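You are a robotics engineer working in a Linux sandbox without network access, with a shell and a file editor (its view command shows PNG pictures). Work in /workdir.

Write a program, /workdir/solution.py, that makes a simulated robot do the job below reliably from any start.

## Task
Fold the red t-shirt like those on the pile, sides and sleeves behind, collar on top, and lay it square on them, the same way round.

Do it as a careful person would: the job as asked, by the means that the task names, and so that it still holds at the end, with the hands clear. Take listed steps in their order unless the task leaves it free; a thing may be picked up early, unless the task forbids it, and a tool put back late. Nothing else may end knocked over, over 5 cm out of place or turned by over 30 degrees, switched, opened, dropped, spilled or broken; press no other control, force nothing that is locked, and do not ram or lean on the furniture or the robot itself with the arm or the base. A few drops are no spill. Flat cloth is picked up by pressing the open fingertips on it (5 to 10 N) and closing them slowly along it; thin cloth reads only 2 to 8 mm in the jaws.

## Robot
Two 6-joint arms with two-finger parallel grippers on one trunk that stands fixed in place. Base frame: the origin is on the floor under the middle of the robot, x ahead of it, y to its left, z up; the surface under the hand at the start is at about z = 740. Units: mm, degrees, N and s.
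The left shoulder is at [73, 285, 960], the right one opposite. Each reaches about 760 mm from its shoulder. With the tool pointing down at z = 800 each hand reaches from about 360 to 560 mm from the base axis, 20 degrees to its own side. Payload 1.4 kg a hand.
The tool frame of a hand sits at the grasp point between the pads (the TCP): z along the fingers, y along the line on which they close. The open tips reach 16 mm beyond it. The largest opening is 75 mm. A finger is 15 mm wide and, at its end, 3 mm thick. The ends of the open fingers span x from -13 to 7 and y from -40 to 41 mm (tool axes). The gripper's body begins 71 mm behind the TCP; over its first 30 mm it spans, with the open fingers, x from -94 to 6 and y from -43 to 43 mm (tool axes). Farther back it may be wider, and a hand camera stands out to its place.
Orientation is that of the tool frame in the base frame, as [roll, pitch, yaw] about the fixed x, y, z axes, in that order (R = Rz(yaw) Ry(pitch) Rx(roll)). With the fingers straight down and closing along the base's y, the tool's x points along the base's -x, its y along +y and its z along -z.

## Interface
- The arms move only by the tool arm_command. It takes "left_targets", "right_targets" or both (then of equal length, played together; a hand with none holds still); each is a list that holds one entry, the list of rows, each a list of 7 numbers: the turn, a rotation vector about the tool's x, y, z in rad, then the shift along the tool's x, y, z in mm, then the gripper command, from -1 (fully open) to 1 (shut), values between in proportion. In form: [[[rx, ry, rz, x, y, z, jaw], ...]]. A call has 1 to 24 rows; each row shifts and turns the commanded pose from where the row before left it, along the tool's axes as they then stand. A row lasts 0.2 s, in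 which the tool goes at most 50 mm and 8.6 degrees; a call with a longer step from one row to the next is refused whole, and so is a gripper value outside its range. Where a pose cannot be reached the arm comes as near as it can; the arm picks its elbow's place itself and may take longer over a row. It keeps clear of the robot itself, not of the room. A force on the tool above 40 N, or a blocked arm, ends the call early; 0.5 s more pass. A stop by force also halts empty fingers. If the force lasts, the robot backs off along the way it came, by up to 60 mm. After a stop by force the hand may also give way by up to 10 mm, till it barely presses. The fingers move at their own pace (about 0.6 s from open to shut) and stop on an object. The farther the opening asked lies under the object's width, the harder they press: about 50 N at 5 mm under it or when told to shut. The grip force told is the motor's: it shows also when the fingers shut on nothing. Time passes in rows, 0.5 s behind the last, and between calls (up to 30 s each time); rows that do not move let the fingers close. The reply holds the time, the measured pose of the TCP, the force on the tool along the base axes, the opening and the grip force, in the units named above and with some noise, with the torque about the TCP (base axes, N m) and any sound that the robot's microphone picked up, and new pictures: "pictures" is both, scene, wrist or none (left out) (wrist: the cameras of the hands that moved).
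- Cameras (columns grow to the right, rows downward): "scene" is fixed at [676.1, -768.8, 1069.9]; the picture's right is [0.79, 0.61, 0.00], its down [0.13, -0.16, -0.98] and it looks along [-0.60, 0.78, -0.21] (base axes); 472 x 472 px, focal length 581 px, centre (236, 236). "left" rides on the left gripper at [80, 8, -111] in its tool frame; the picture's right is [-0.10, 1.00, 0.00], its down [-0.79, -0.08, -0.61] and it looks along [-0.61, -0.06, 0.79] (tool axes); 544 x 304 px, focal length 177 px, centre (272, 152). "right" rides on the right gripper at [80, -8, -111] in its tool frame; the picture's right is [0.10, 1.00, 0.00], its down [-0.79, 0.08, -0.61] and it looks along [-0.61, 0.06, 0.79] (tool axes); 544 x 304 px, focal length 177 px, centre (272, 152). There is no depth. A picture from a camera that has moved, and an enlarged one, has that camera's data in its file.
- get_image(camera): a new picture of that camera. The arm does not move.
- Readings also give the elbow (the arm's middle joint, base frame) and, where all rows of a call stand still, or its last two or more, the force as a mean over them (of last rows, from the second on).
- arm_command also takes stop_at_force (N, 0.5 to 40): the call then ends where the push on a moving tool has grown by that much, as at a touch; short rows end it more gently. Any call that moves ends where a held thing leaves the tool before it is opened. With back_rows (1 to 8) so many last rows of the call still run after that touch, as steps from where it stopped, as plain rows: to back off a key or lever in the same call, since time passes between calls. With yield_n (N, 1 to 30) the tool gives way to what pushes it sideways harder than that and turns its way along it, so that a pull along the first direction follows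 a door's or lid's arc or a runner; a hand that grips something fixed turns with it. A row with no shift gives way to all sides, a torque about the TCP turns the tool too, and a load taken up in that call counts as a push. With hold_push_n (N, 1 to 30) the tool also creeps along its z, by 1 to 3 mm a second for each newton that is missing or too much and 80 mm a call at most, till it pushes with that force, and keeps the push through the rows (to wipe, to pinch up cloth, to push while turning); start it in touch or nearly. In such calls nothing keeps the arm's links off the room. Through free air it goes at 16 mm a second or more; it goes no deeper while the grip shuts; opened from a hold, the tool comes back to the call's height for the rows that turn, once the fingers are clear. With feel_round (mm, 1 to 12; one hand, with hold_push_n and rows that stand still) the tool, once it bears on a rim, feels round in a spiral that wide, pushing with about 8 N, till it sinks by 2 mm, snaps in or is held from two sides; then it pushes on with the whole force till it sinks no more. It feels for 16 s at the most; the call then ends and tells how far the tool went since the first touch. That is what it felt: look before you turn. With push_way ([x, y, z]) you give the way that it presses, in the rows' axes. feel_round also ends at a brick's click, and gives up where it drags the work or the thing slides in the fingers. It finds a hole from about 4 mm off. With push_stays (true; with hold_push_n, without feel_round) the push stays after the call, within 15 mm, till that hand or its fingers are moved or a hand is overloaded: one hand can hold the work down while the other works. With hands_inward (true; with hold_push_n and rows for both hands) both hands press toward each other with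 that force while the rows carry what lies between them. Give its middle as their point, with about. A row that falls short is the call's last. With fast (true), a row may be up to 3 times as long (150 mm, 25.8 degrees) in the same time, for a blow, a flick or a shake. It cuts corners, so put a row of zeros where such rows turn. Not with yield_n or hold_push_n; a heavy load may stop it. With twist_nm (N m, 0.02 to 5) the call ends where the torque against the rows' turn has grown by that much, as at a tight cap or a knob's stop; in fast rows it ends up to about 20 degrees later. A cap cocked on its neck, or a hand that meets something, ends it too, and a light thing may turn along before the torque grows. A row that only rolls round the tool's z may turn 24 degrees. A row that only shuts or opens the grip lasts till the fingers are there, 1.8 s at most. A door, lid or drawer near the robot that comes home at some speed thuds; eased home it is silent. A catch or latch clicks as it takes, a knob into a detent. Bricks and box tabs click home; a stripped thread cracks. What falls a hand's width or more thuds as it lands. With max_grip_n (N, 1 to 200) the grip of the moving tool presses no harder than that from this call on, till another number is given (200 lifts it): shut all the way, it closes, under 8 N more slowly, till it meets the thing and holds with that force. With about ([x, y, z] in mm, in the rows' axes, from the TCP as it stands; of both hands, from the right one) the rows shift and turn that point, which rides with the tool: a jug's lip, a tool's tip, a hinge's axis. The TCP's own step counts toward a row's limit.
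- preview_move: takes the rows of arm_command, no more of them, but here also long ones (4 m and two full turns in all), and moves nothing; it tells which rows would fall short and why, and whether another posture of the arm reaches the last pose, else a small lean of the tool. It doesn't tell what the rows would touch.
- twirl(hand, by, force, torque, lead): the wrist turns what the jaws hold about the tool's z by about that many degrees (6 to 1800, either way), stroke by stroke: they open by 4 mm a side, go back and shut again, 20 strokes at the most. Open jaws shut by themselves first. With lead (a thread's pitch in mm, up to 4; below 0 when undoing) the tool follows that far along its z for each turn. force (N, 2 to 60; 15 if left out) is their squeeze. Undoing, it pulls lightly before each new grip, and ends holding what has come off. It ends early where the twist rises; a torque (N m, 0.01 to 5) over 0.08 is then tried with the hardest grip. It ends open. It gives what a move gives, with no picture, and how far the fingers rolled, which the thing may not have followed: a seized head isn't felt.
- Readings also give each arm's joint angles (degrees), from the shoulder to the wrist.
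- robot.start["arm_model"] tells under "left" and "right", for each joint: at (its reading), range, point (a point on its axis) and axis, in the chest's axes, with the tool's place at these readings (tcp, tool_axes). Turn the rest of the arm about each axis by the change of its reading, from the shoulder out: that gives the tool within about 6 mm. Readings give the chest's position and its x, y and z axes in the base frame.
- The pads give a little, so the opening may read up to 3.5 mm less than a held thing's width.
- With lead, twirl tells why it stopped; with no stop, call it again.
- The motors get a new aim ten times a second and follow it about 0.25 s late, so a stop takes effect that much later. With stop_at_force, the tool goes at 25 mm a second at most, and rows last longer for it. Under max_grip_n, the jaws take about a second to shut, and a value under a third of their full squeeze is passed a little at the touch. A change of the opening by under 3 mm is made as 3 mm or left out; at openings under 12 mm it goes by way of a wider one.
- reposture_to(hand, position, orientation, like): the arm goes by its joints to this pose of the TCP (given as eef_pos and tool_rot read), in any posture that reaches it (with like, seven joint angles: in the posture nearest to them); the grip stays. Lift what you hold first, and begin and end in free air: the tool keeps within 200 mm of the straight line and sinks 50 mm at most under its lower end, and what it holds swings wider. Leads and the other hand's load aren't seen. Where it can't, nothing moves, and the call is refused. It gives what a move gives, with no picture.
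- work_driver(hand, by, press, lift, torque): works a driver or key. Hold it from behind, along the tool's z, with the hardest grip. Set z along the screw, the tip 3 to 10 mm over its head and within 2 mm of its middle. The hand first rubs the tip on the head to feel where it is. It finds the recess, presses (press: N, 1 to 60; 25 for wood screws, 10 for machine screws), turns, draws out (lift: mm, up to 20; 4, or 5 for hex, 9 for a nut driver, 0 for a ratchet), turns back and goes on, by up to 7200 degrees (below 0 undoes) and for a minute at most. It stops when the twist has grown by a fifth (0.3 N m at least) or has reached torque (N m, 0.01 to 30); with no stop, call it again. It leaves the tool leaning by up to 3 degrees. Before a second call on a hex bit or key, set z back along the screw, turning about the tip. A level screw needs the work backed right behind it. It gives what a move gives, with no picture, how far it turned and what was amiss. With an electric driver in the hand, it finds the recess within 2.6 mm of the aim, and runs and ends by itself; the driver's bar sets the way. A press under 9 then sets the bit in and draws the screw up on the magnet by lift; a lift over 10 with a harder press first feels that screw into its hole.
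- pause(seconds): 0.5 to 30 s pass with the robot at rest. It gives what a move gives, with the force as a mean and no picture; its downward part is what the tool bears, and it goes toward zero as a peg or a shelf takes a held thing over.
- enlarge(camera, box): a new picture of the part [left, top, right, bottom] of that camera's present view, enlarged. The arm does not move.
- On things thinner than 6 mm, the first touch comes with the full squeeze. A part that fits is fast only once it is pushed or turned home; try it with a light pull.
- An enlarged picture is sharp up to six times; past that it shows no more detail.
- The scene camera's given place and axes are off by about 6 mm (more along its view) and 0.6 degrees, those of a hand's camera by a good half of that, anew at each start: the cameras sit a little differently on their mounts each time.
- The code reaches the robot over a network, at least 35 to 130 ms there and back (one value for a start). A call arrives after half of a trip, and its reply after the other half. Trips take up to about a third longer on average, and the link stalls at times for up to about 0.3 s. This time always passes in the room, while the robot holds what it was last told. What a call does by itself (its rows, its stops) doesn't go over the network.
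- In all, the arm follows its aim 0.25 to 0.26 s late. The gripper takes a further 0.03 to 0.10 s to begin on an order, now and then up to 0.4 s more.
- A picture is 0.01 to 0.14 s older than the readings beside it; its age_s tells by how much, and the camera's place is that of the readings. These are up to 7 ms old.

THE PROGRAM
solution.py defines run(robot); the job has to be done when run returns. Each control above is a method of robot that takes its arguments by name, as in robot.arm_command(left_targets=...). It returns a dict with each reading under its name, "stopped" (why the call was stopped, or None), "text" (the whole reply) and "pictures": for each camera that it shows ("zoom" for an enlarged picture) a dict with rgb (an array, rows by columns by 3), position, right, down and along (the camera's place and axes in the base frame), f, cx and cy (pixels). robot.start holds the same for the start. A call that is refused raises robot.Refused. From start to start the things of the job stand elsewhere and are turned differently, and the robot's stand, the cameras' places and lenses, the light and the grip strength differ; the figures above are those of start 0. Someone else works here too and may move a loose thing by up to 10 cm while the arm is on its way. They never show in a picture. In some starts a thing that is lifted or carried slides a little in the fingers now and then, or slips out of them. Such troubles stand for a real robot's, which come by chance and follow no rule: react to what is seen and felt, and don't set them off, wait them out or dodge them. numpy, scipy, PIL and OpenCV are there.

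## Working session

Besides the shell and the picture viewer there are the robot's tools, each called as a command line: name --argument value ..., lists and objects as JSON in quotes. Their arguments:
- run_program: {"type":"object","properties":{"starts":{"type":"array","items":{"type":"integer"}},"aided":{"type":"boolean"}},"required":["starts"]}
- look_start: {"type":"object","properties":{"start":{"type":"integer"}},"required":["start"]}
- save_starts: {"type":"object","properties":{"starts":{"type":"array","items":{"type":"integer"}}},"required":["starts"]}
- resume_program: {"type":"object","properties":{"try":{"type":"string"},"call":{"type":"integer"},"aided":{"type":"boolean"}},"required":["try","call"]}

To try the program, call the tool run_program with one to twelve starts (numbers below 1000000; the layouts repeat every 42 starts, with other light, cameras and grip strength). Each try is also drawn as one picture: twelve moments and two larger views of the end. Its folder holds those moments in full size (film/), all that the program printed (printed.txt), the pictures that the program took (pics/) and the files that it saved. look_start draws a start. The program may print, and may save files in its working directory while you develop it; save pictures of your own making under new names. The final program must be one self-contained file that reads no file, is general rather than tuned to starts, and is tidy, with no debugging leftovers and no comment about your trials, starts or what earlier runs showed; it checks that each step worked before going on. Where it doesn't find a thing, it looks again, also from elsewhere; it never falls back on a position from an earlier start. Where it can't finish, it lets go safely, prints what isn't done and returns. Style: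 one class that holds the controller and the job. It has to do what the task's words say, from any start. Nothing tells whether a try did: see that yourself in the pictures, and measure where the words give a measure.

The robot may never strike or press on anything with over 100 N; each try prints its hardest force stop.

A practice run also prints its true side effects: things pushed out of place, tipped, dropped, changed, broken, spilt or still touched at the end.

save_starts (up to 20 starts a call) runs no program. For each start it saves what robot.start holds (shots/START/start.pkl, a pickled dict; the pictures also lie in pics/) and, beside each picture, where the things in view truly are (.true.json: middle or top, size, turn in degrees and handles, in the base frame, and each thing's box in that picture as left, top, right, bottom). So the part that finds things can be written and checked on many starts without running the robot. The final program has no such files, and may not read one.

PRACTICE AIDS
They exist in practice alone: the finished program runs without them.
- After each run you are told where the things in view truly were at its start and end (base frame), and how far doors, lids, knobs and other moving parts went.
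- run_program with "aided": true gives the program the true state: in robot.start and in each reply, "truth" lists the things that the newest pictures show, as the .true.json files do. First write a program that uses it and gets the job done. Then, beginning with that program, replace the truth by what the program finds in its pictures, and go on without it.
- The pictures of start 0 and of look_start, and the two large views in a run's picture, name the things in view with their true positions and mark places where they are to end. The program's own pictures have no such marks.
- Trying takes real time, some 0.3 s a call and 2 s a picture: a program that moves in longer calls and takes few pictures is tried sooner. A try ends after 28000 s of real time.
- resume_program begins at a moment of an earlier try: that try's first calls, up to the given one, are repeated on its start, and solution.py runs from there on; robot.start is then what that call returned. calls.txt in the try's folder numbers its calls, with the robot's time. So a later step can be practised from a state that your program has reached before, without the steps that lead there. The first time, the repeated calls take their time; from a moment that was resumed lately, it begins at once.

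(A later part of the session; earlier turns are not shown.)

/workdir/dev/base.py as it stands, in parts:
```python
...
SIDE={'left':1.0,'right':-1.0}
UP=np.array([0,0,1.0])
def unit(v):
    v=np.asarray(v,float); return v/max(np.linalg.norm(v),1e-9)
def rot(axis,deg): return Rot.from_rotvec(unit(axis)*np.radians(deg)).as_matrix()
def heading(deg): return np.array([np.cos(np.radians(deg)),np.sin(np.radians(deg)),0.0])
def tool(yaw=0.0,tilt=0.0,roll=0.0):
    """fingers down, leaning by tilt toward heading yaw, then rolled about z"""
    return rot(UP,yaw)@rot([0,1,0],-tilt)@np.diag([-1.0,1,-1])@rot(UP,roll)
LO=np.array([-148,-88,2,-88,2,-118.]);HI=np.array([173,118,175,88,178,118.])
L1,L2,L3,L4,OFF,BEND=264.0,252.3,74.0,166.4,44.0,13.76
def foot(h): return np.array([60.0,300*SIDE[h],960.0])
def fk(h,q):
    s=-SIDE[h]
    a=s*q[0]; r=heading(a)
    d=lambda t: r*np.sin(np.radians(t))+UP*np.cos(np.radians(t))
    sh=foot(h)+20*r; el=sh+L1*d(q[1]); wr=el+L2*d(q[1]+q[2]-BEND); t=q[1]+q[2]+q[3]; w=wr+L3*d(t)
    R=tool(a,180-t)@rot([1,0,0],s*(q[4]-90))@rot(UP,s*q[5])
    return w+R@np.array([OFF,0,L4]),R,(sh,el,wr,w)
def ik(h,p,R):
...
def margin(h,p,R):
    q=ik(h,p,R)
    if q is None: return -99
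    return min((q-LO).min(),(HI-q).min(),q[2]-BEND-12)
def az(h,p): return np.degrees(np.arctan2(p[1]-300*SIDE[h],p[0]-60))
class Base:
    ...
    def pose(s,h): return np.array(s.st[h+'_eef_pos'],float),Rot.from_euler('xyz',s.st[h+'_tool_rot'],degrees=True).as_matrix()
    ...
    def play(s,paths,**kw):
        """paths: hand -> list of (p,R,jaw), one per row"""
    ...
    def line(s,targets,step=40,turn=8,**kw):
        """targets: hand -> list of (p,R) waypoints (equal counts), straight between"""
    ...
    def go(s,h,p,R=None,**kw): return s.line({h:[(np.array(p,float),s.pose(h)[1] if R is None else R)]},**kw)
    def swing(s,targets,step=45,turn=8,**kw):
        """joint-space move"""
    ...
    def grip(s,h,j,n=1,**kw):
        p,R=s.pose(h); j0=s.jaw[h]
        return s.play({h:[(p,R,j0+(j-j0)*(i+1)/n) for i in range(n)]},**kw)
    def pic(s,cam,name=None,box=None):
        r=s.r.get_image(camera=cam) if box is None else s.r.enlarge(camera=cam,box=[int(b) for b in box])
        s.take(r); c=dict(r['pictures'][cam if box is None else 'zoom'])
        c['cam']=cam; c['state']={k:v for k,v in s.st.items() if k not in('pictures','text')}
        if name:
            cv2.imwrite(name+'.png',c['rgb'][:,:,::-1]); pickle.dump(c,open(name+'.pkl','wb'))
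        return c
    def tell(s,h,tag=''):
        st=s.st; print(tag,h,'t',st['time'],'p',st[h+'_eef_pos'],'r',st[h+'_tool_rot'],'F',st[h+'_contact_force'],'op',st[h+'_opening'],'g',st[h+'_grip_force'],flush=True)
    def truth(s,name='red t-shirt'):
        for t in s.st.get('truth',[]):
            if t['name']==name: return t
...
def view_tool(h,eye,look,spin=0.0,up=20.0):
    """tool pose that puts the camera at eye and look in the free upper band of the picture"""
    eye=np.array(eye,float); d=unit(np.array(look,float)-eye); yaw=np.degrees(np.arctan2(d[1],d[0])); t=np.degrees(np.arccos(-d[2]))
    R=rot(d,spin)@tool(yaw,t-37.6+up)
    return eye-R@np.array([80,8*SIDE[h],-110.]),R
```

resume_program --try "runs/005_start0" --call 2

```text
start 0: the program ran to its end; ended at 2 s after 0 calls; force stops 0; side effects: none; picture: runs/009_start0/film.png
truly, at the start (base frame, mm): red t-shirt middle [430.0, -320.0, 776.0], its own corners (two of the hem, then the upper outer ends) [[459.0, -246.0, 745.0], [436.0, -315.0, 745.0], [319.0, -323.0, 745.0], [522.0, -302.0, 745.0]], the middle of its top edge [373.0, -387.0, 749.0], 21% lying open; folded red t-shirt middle [362.0, -9.0, 771.0], turned -94.0 degrees; folded red t-shirt middle [372.0, -10.0, 750.0], turned -97.0 degrees; shirt basket middle [422.0, -313.0, 780.0], turned 155.0 degrees
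truly, at the end (base frame, mm): red t-shirt middle [430.0, -320.0, 776.0], its own corners (two of the hem, then the upper outer ends) [[459.0, -246.0, 745.0], [436.0, -315.0, 745.0], [319.0, -323.0, 745.0], [522.0, -302.0, 745.0]], the middle of its top edge [373.0, -387.0, 749.0], 21% lying open; folded red t-shirt middle [362.0, -9.0, 771.0], turned -94.0 degrees; folded red t-shirt middle [372.0, -10.0, 750.0], turned -97.0 degrees; shirt basket middle [422.0, -313.0, 780.0], turned 155.0 degrees
/workdir/runs/009_start0 1798310064.466166
1798310074.4664013 ['stopped', 'text', 'time', 'left_eef_pos', 'left_tool_rot', 'left_contact_force', 'left_mean force', 'left_torque', 'left_opening', 'left_grip_force', 'left_joint angles', 'left_elbow', 'right_eef_pos', 'right_tool_rot', 'right_contact_force', 'right_mean force', 'right_torque', 'right_opening', 'right_grip_force', 'right_joint angles', 'right_elbow', "right joints allow a turn about the tool's z of", 'chest position', 'chest axes', 'pictures', 'arm_model']
```

View /workdir/view/m.jpg

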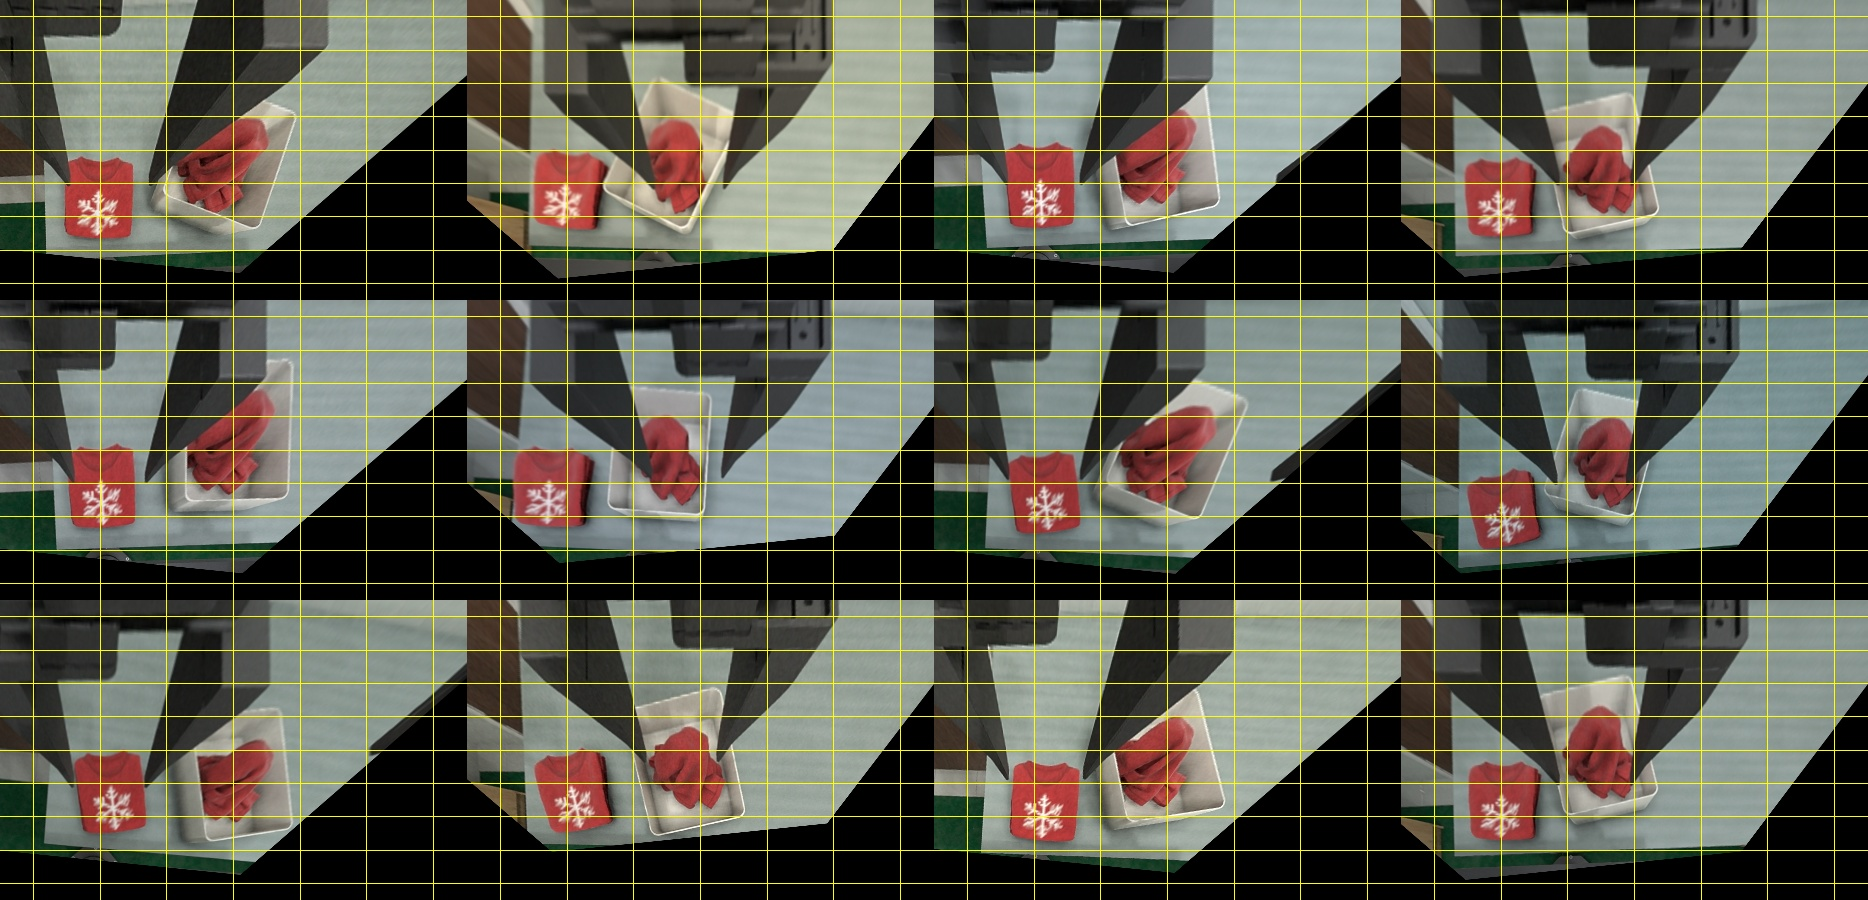

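```bash
cd /workdir && cat >> dev/base.py <<'E'

def easy(h,p,tilt=0.0,roll=0.0,yaw=None,m=4):
    """orientation at p nearest to the wished lean that the arm reaches"""
    a=az(h,p) if yaw is None else yaw
    for d in np.arange(0,100,2.0):
        for t in (tilt+d,tilt-d):
            R=tool(a,t,roll)
            if margin(h,p,R)>=m: return R
    print('  WARN no easy',h,p); return tool(a,tilt,roll)
def bend(h,p,R,m=3.5):
    """lean R in the arm's plane as little as makes the pose reachable"""
    if margin(h,p,R)>=m: return R
    ax=heading(az(h,p)-90)
    for d in np.arange(1,70,1.0):
        for t in (d,-d):
            Q=rot(ax,t)@R
            if margin(h,p,Q)>=m: return Q
    return R
def route(s,targets,step=45,turn=8,**kw):
    """straight lines through waypoints, leaning the tool where the reach asks it"""
    dense={h:[s.pose(h)] for h in targets}; nw=len(next(iter(targets.values())))
    cur={h:s.pose(h) for h in targets}
    for k in range(nw):
        n=max(2,int(max(max(np.linalg.norm(targets[h][k][0]-cur[h][0])/10,np.degrees(Rot.from_matrix(cur[h][1].T@targets[h][k][1]).magnitude())/2) for h in targets)))
        for h in targets:
            p,R=targets[h][k]; p=np.asarray(p,float); p0,R0=cur[h]; rv=Rot.from_matrix(R0.T@R).as_rotvec()
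            for i in range(1,n+1):
                pi=p0+(p-p0)*i/n; dense[h].append((pi,bend(h,pi,R0@Rot.from_rotvec(rv*i/n).as_matrix())))
            cur[h]=(p,R)
    N=len(dense[h]); cost=np.full(N-1,1e-6)
    for h,d in dense.items():
        P=np.array([a[0] for a in d]); Q=Rot.from_matrix([a[1] for a in d])
        cost=np.maximum(cost,np.maximum(np.linalg.norm(np.diff(P,axis=0),axis=1)/step,np.degrees((Q[:-1].inv()*Q[1:]).magnitude())/turn))
        mm=min(margin(h,*a) for a in d[1:])
        if mm<0: print('  WARN route margin',h,mm)
    T=np.r_[0,np.cumsum(cost)]; ts=np.linspace(0,T[-1],int(np.ceil(T[-1]))+1)[1:]; paths={}
    for h,d in dense.items():
        P=np.array([a[0] for a in d]); Q=Slerp(T,Rot.from_matrix([a[1] for a in d]))(np.minimum(ts,T[-1])).as_matrix()
        paths[h]=[(np.array([np.interp(t,T,P[:,k]) for k in range(3)]),R,s.jaw[h]) for t,R in zip(ts,Q)]
    return s.play(paths,**kw)
Base.route=route
def V(*a): return np.array(a,float)
def jawv(opening): return 1-2*opening/75
E
cat > dev/fake.py <<'E'
"""kinematic stand-in, to check that a program's moves are reachable and rows legal"""
import sys,os; sys.path.insert(0,'/workdir/dev')
from base import *
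import json
class Fake:
    class Refused(Exception): pass
    def __init__(s,n):
        s.start=pickle.load(open(f'/workdir/shots/{n%42}/start.pkl','rb')); T={}
        for c in ['left','right']:
            for t in json.load(open(f'/workdir/shots/{n%42}/pics/000_{c}.true.json'))['things']: T[(t['name'],tuple(t['centre']))]=t
        s.start['truth']=list(T.values()); s.st=dict(s.start); s.hook=None; s.verbose=True
    def arm_command(s,left_targets=None,right_targets=None,**kw):
        k=3 if kw.get('fast') else 1; n=0
        for h,t in (('left',left_targets),('right',right_targets)):
            if t is None: continue
            assert len(t[0])<=24; n=len(t[0])
            p=np.array(s.st[h+'_eef_pos'],float); R=Rot.from_euler('xyz',s.st[h+'_tool_rot'],degrees=True).as_matrix(); worst=99
            for r in t[0]:
                r=np.array(r); assert np.linalg.norm(r[3:6])<=50*k and np.degrees(np.linalg.norm(r[:3]))<=8.6*k and abs(r[6])<=1,r
                p=p+R@r[3:6]; R=R@Rot.from_rotvec(r[:3]).as_matrix(); worst=min(worst,margin(h,p,R))
            if worst<1: print('FAKE margin',h,worst,p,ik(h,p,R))
            s.st[h+'_eef_pos']=p.round(1).tolist(); s.st[h+'_tool_rot']=Rot.from_matrix(R).as_euler('xyz',degrees=True).round(2).tolist()
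            s.st[h+'_opening']=max(4,(1-r[6])*37.5); q=ik(h,p,R)
            if q is not None: s.st[h+'_joint angles']=np.insert(q,2,0).tolist()
        s.st['time']+=0.2*n+0.6
        if s.hook: s.hook(s)
        return dict(s.st,stopped=None)
    def get_image(s,camera): return dict(s.st,stopped=None)
    def enlarge(s,camera,box): return dict(s.st,stopped=None,pictures={'zoom':s.start['pictures'][camera]})
    def pause(s,seconds): s.st['time']+=seconds; return dict(s.st,stopped=None)
E
cat > solution.py <<'E'
import sys; sys.path.insert(0,'/workdir/dev')
from base import *
def calib(b,h,n=26):
    rng=np.random.default_rng(b.start_no); poses=[]
    while len(poses)<n:
        if h=='right': p=V(rng.uniform(220,620),rng.uniform(-700,-120),rng.uniform(910,1150))
        else: p=V(rng.uniform(220,560),rng.uniform(-220,250),rng.uniform(910,1150))
        R=rot(heading(az(h,p)),rng.uniform(-30,30))@tool(az(h,p),rng.uniform(-20,45),rng.uniform(-95,95))
        if margin(h,p,R)<6: continue
        c=p+R@V(80,0,-110); d=R.T@(V(380,-60 if h=='left' else -160,780)-c)
        al=d@V(-.61,0,.79); u=177*d[1]/al; v=177*(d@V(-.79,0,-.61))/al
        if al>0 and abs(u)<190 and -110<v<-10 and c[2]>900: poses.append((p,R,ik(h,p,R)))
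    q=b.q(h); k=0
    while poses:
        i=int(np.argmin([np.abs(a[2]-q).max() for a in poses])); p,R,q=poses.pop(i)
        b.swing({h:(p,R)}); b.pic(h,f'cal_{h}_{k:02d}'); k+=1
def pinch(b,h,p,R,opening=45,z0=778):
    b.jaw[h]=jawv(opening)
    b.route({h:[(V(p[0],p[1],900),R),(V(p[0],p[1],z0),R)]}); b.tell(h,'above')
    b.go(h,[p[0],p[1],745],R,step=5,stop_at_force=6); b.tell(h,'touch')
    b.grip(h,1.0,n=5,hold_push_n=7); b.tell(h,'shut')
def air(b,h,target,tag):
    """truth-guided grasp of a hanging corner"""
    b.pic(h,tag+'0'); c=np.array(b.truth()['own_corners'][target])+[0,0,12]
    R=easy(h,c,90); b.jaw[h]=-1.0
    b.swing({h:(c-130*R[:,2],R)}); b.pic(h,tag+'1')
    c=np.array(b.truth()['own_corners'][target])+[0,0,12]
    b.go(h,c+8*R[:,2],R); b.pic(h,tag+'2'); print('corner',b.truth()['own_corners'][target]); b.tell(h,'at')
    b.grip(h,1.0); b.tell(h,'shut'); b.pic(h,tag+'3')
def top_views(b,tag):
    b.jaw['right']=1.0
    b.swing({'right':view_tool('right',[190,-390,1180.],[420,-390,740],up=12)}); b.pic('right',tag+'0')
    b.swing({'right':view_tool('right',[300,-390,1060.],[420,-390,740],up=12)}); b.pic('right',tag+'1'); print(b.truth())
def run(robot):
    b=Base(robot); k=b.start_no%12
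    b.pic('right','a0'); b.pic('left','a0l')
    B=b.truth('shirt basket')
    park={'left':(V(300,330,980),tool(0,5)),'right':(V(300,-550,980),tool(-40,5))}
    if k in (8,9,10,11):
        b.jaw.update(left=1.0,right=1.0)
        b.swing({'right':park['right']}); calib(b,'left'); b.swing({'left':park['left']}); calib(b,'right')
    b.jaw['left']=1.0
    b.swing({'left':park['left']})
    # basket aside
    yaw=(B['yaw']+90)%180-90; g=np.array(B['centre'])+113*heading(yaw+90); g[2]=805
    R=tool(yaw,20); b.jaw['right']=jawv(44)
    b.swing({'right':(g+[0,0,100],R)}); b.pic('right','b0'); b.go('right',g,R); b.grip('right',1.0); b.tell('right','basket')
    g2=V(370,-735,807); b.line({'right':[(g2,tool(-8,20))]}); b.tell('right','aside')
    b.grip('right',jawv(40)); b.go('right',g2+[0,0,110]); b.pic('right','b1'); print(b.truth('shirt basket'))
    b.jaw['right']=1.0
    b.swing({'right':view_tool('right',[230,-740,1020.],[350,-850,760],up=15)}); b.pic('right','b2'); b.pic('right','b2z',[180,10,370,160])
    T=b.truth(); C=np.array(T['own_corners']); cen=np.array(T['centre'])
    p=C[2]+unit((cen-C[2])*[1,1,0])*14+[0,-8,0]; p[2]=755
    R=easy('right',p,15)
    pinch(b,'right',p,R)
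    top=V(450,-200,1370)
    b.route({'right':[(V(p[0],p[1],900),R),(V(330,-780,1250),tool(-60,70)),(top,tool(15,90))]}); b.tell('right','up')
    for i,eye in enumerate([V(170,130,1120),V(420,210,1120)]):
        b.swing({'left':view_tool('left',eye,[460,-200,1080],spin=70)}); b.pic('left',f'h{i}'); b.pic('left',f'h{i}z',[150,20,400,160])
    b.pic('scene','h_scene'); print(b.truth())
    if k in (8,9,10,11): return
    if k<5:
        air(b,'left',3,'g'); w=385
    else:
        air(b,'left',0,'g')
        b.grip('right',-1.0)
        b.route({'right':[(V(330,-420,1330),tool(-20,90))],'left':[(V(450,-50,1150),tool(-42,90))]})
        b.jaw['right']=1.0
        b.route({'left':[(V(450,-50,1380),tool(-42,90))]})
        for i,eye in enumerate([V(200,-400,1150),V(420,-480,1150)]):
            b.swing({'right':view_tool('right',eye,[460,-60,1120],spin=-70)}); b.pic('right',f'k{i}'); b.pic('right',f'k{i}z',[150,20,400,160])
        C=np.array(b.truth()['own_corners']); w=np.linalg.norm(C[0]-C[1])-15; print('w',w,b.truth())
        air(b,'right',1,'m')
    yl=-195 if k<5 else -215
    def both(x,z,t,dy=0):
        pl=V(x,yl+dy,z); pr=V(x,yl+dy-w,z)
        return {'left':(pl,easy('left',pl,t)),'right':(pr,easy('right',pr,t))}
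    def two(ws,**kw): b.route({h:[a[h] for a in ws] for h in SIDE},**kw)
    two([both(430,1200,80,60)]); b.tell('left','spread'); b.tell('right','spread')
    b.pic('left','s_left'); b.pic('right','s_right'); b.pic('scene','s_scene'); print(b.truth())
    if k%2==0 or k>=5:
        two([both(570,1130,80),both(560,1040,70),both(380,850,45,-20),both(260,785,20,-40),both(235,775,20,-40)])
    else:
        two([both(230,1150,60),both(220,1040,50),both(380,850,45),both(510,785,42)])
    b.tell('left','down'); b.tell('right','down')
    b.jaw.update(left=jawv(50),right=jawv(50))
    b.play({h:[b.pose(h)+(b.jaw[h],)] for h in SIDE})
    b.route({h:[(b.pose(h)[0]+[0,0,120],b.pose(h)[1])] for h in SIDE})
    b.swing({'left':park['left']})
    top_views(b,'t')
E
cat > /tmp/f.py <<'E'
import sys,os; sys.path[:0]=['/workdir/dev','/workdir']
from fake import *
import solution
for n in [0,1,5,8]:
    os.makedirs(f'/tmp/fk/start{n}',exist_ok=True); os.chdir(f'/tmp/fk/start{n}')
    f=Fake(n)
    def hook(s):
        t=[t for t in s.st['truth'] if t['name']=='red t-shirt'][0]
        if s.st['right_eef_pos'][1]<-700 and s.st['right_eef_pos'][2]<1000: t['own_corners'][2]=[270,-830,745]; t['centre']=[370,-850,776]
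        if s.st['right_eef_pos'][2]>1300: t['own_corners']=[[540,-160,940],[460,-190,1090],[470,-200,1340],[450,-200,950]]
        if s.st['left_eef_pos'][2]>1300: t['own_corners']=[[450,-50,1380],[460,-90,1130],[470,-50,940],[450,-50,1050]]
    f.hook=hook; print('=====',n); solution.run(f); print(f.st['time'])
E
python3 /tmp/f.py | grep -E "=====|WARN|FAKE|^[0-9]"
```

```text
===== 0
  WARN margin right -99
FAKE margin right -99 [ 370. -735.  917.] NoneTraceback (most recent call last):
  File "/tmp/f.py", line 12, in <module>
    f.hook=hook; print('=====',n); solution.run(f); print(f.st['time'])
                                   ~~~~~~~~~~~~^^^
  File "/workdir/solution.py", line 51, in run
    b.swing({'right':view_tool('right',[230,-740,1020.],[350,-850,760],up=15)}); b.pic('right','b2'); b.pic('right','b2z',[180,10,370,160])
    ~~~~~~~^^^^^^^^^^^^^^^^^^^^^^^^^^^^^^^^^^^^^^^^^^^^^^^^^^^^^^^^^^^^^^^^^^^^
  File "/workdir/dev/base.py", line 92, in swing
    q1=ik(h,np.array(p,float),R); assert q1 is not None,(h,p)
                                         ^^^^^^^^^^^^^^
AssertionError: ('right', array([ 306.9, -799.6,  924.6]))
```

```bash
cd /workdir && sed -i "s/b.go('right',g2+\[0,0,110\])/b.route({'right':[(g2+[0,0,110],tool(-8,20))]})/; s/view_tool('right',\[230,-740,1020.\],\[350,-850,760\],up=15)/view_tool('right',[200,-680,1040.],[350,-850,760],up=20)/" solution.py; python3 /tmp/f.py 2>&1| grep -E "=====|WARN|FAKE|^[0-9]|Error"
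```

```text
===== 0
  WARN margin right [-18.    1.5  81.1  95.4  89.4 -18. ]
FAKE margin right -7.419989416605148 [ 273.8 -382.  1072.9] [-18.    1.5  81.1  95.4  89.4 -18. ]
FAKE margin right -2.7315564293903236 [ 370.  -382.   943.4] [-12.5  25.2  83.1  76.6  91.1 -12.5]
53.599999999999994
===== 1
  WARN margin right [-18.    1.5  81.1  95.4  89.4 -18. ]
FAKE margin right -7.419989416605148 [ 273.8 -382.  1072.9] [-18.    1.5  81.1  95.4  89.4 -18. ]
FAKE margin right -2.7315564293903236 [ 370.  -382.   943.4] [-12.5  25.2  83.1  76.6  91.1 -12.5]
52.39999999999999
===== 5
  WARN margin right [ -48.   -56.7  124.6   80.3   11.5 -129.7]
FAKE margin right -11.747948201291877 [ 244.2 -271.1 1148.1] [ -48.   -56.7  124.6   80.3   11.5 -129.7]
  WARN margin right [-38.3  18.4  81.1 138.4  18.8 138.6]
FAKE margin right -23.287991227679044 [ 252.9 -256.4 1202.7] [-42.8 -16.6 101.4 111.3  15.4  13.4]
FAKE margin right -50.426044306588324 [ 389.3 -347.3 1148. ] [-38.3  18.4  81.1 138.4  18.8 138.6]
FAKE margin right -46.86159403316731 [ 320.7 -182.8 1052.9] [  1.3 -19.8 116.4  52.6  61.5  55.4]
  WARN margin right [-18.    1.5  81.1  95.4  89.4 -18. ]
FAKE margin right -7.419989416605148 [ 273.8 -382.  1072.9] [-18.    1.5  81.1  95.4  89.4 -18. ]
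FAKE margin right -2.7315564293903236 [ 370.  -382.   943.4] [-12.5  25.2  83.1  76.6  91.1 -12.5]
82.0
===== 8
121.2
```

```bash
cd /workdir && cat >> dev/base.py <<'E'

def fk_many(h,q):
    s=-SIDE[h]; a=s*q[:,0]; rad=np.radians
    r=np.stack([np.cos(rad(a)),np.sin(rad(a)),0*a],1)
    d=lambda t: r*np.sin(rad(t))[:,None]+UP*np.cos(rad(t))[:,None]
    t=q[:,1]+q[:,2]+q[:,3]
    w=foot(h)+20*r+L1*d(q[:,1])+L2*d(q[:,1]+q[:,2]-BEND)+L3*d(t)
    R=(Rot.from_euler('ZY',np.stack([a,t],1),degrees=True)*Rot.from_euler('XZ',np.stack([s*(q[:,4]-90),s*q[:,5]],1),degrees=True)).as_matrix()
    return w+R@V(OFF,0,L4),R,w
def cam_axes(h):
    s=SIDE[h]; return np.array([[-0.098*s,0.995,0],[-0.786,-0.077*s,-0.612],[-0.609,-0.06*s,0.791]])
def viewpoint(h,pts,q0=None,zmin=880,normal=UP,keep=None,eye=None):
    """reachable pose from which all pts show clear of the shut fingers, large and square-on"""
    pts=np.asarray(pts,float); rng=np.random.default_rng(0); lo=LO+6; hi=HI-6
    lo[0],hi[0],lo[1],lo[2],lo[4],hi[4]=-95,75,-35,35,35,145
    def score(q):
        p,R,w=fk_many(h,q); c=p+R@V(80,8*SIDE[h],-110)
        D=pts[None]-c[:,None]; X=np.einsum('npi,nij->npj',D,R)@cam_axes(h).T
        z=np.maximum(X[...,2],1); u=177*X[...,0]/z; v=177*X[...,1]/z
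        free=np.minimum(np.minimum(240-abs(u),v+152),np.minimum(70-v,np.maximum(-32-v,0.85*(abs(u)-0.65*(v+32)))))
        dist=np.linalg.norm(D,axis=2)
        sc=np.minimum(free.min(1)-14,0)*0.1
        if eye is None: sc+=np.log(np.maximum((-D@normal)/dist**3,1e-12)).mean(1)+2*((-D@normal)/dist).mean(1)
        else: sc-=np.linalg.norm(c-eye,axis=1)/100
        sc-=0.05*np.maximum(zmin-np.minimum(p[:,2],c[:,2]-20),0)
        sc-=0.05*np.maximum(150-np.minimum(p[:,0],c[:,0]),0)
        if keep is not None: sc-=0.05*np.maximum(keep[1]-np.linalg.norm((p-keep[0])[:,:2],axis=1),0)
        if q0 is not None: sc-=0.002*np.abs(q-q0).max(1)
        return sc
    q=rng.uniform(lo,hi,(3000,6))
    for sig in (15,10,6,4,2,1):
        q=q[np.argsort(-score(q))[:30]]
        q=np.clip(np.r_[q,np.repeat(q,30,0)+rng.normal(0,sig,(900,6))],lo,hi)
    q=q[np.argmax(score(q))]
    return fk(h,q)[:2]
def box(c,a,b,z=740): return [V(c[0]+i*a,c[1]+j*b,z) for i in(-1,0,1) for j in(-1,0,1)]
def column(x,y,z0,z1,r=80): return [V(x+i*r,y+j*r,z) for i,j in((1,0),(-1,0),(0,1),(0,-1)) for z in(z0,z1)]
E
python3 - <<'E'
s=open('solution.py').read()
s=s.replace("view_tool('right',[190,-390,1180.],[420,-390,740],up=12)","viewpoint('right',box((400,-400),210,240),b.q('right'))")
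s=s.replace("view_tool('right',[300,-390,1060.],[420,-390,740],up=12)","viewpoint('right',box((400,-400),130,180),b.q('right'))")
s=s.replace("view_tool('right',[200,-680,1040.],[350,-850,760],up=20)","viewpoint('right',box((340,-850),120,100,760),b.q('right'),zmin=900)")
s=s.replace("; b.pic('right','b2z',[180,10,370,160])","")
s=s.replace("view_tool('left',eye,[460,-200,1080],spin=70)","viewpoint('left',column(470,-200,920,1300),b.q('left'),eye=eye,keep=(V(470,-200,0),170))")
s=s.replace("view_tool('right',eye,[460,-60,1120],spin=-70)","viewpoint('right',column(460,-60,920,1300),b.q('right'),eye=eye,keep=(V(460,-60,0),170))")
s=s.replace("b.pic('left',f'h{i}'); b.pic('left',f'h{i}z',[150,20,400,160])","zoom(b,'left',f'h{i}',column(470,-200,920,1300))")
s=s.replace("b.pic('right',f'k{i}'); b.pic('right',f'k{i}z',[150,20,400,160])","zoom(b,'right',f'k{i}',column(460,-60,920,1300))")
s=s.replace("def air(","""def zoom(b,h,tag,pts):
    c=b.pic(h,tag); D=np.array(pts)-c['position']; z=D@c['along']
    u=272+177*(D@c['right'])/z; v=152+177*(D@c['down'])/z
    if os.getcwd().startswith('/tmp'): return
    b.pic(h,tag+'z',[max(0,u.min()-10),max(0,v.min()-10),min(544,u.max()+10),min(304,v.max()+10)])
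def air(""")
open('solution.py','w').write(s)
E
cat > /tmp/t.py <<'E'
import sys; sys.path.insert(0,'/workdir/dev')
from base import *
for h,pts,kw in [('right',box((400,-400),210,240),{}),('right',box((400,-400),130,180),{}),('right',box((340,-850),120,100,760),dict(zmin=900)),
  ('left',column(470,-200,920,1300),dict(eye=V(170,130,1120),keep=(V(470,-200,0),170))),('left',column(470,-200,920,1300),dict(eye=V(420,210,1120),keep=(V(470,-200,0),170))),
  ('right',column(460,-60,920,1300),dict(eye=V(200,-400,1150),keep=(V(460,-60,0),170))),('right',column(460,-60,920,1300),dict(eye=V(420,-480,1150),keep=(V(460,-60,0),170)))]:
    t=time.time(); p,R=viewpoint(h,pts,np.array([0,0,100,77,90,0.]),**kw); c=p+R@V(80,8*SIDE[h],-110); X=(np.array(pts)-c)@R@cam_axes(h).T
    print(h,round(time.time()-t,2),p,c,ik(h,p,R),(272+177*X[:,0]/X[:,2]).round(),(152+177*X[:,1]/X[:,2]).round())
E
python3 /tmp/t.py; python3 /tmp/f.py 2>&1| grep -E "=====|WARN|FAKE|^[0-9]|Error"
```

```text
right 0.03 [ 217.5 -517.2  933.1] [ 176.6 -522.5 1062.9] [-90.6   2.6 138.8  45.2  36.6  89.1] [344. 209.  81. 338. 224. 115. 334. 235. 140.] [198. 191. 184.  94.  90.  86.  18.  16.  14.]
right 0.03 [ 260.9 -354.8 1000.8] [ 267.3 -377.6 1134.9] [-56.  -28.5 135.1  74.5  51.5 110.1] [398. 313. 240. 426. 337. 261. 456. 363. 283.] [188. 154. 124. 128.  97.  71.  64.  38.  15.]
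right 0.03 [ 363.8 -773.  1007.6] [ 347.2 -666.9 1091.5] [-67.   44.9  46.8  55.5  69.7  64.1] [192. 153.  90. 230. 200. 154. 265. 244. 212.] [177. 157. 125. 140. 113.  69. 106.  72.  18.]
left 0.03 [ 288.    65.  1099.4] [ 169.9  130.2 1118.7] [ 20.7 -28.2 132.4  11.4  49.2  65.7] [299. 168. 305. 117. 318. 149. 288. 145.] [ 97. 144.  40.  99.  94. 155.  55. 101.]
left 0.03 [ 392.4   77.2 1107.5] [ 420.3  209.9 1120.5] [ 22.5 -16.2 117.2  19.1  48.1 -83.3] [256. 418. 225. 370. 224. 415. 250. 377.] [ 25. 110.  93. 176.  46. 150.  71. 141.]
right 0.03 [ 268.7 -234.9 1180.2] [ 219.2 -356.3 1217.1] [ 15.3 -35.   93.5  72.8  73.8 -66.2] [267. 143. 319. 189. 292. 187. 291. 127.] [ 47. 152.  72. 205.  84. 187.  23. 161.]
right 0.03 [ 421.6 -305.1 1130.5] [ 384.4 -433.5 1156.9] [ -18.8  -28.9  136.    -1.2   35.1 -104. ] [334. 166. 345. 159. 324. 176. 362. 142.] [128. 125. 195. 206. 166. 170. 151. 153.]
===== 0
60.99999999999999
===== 1
65.6
===== 5
75.19999999999999
===== 8
125.80000000000003
```

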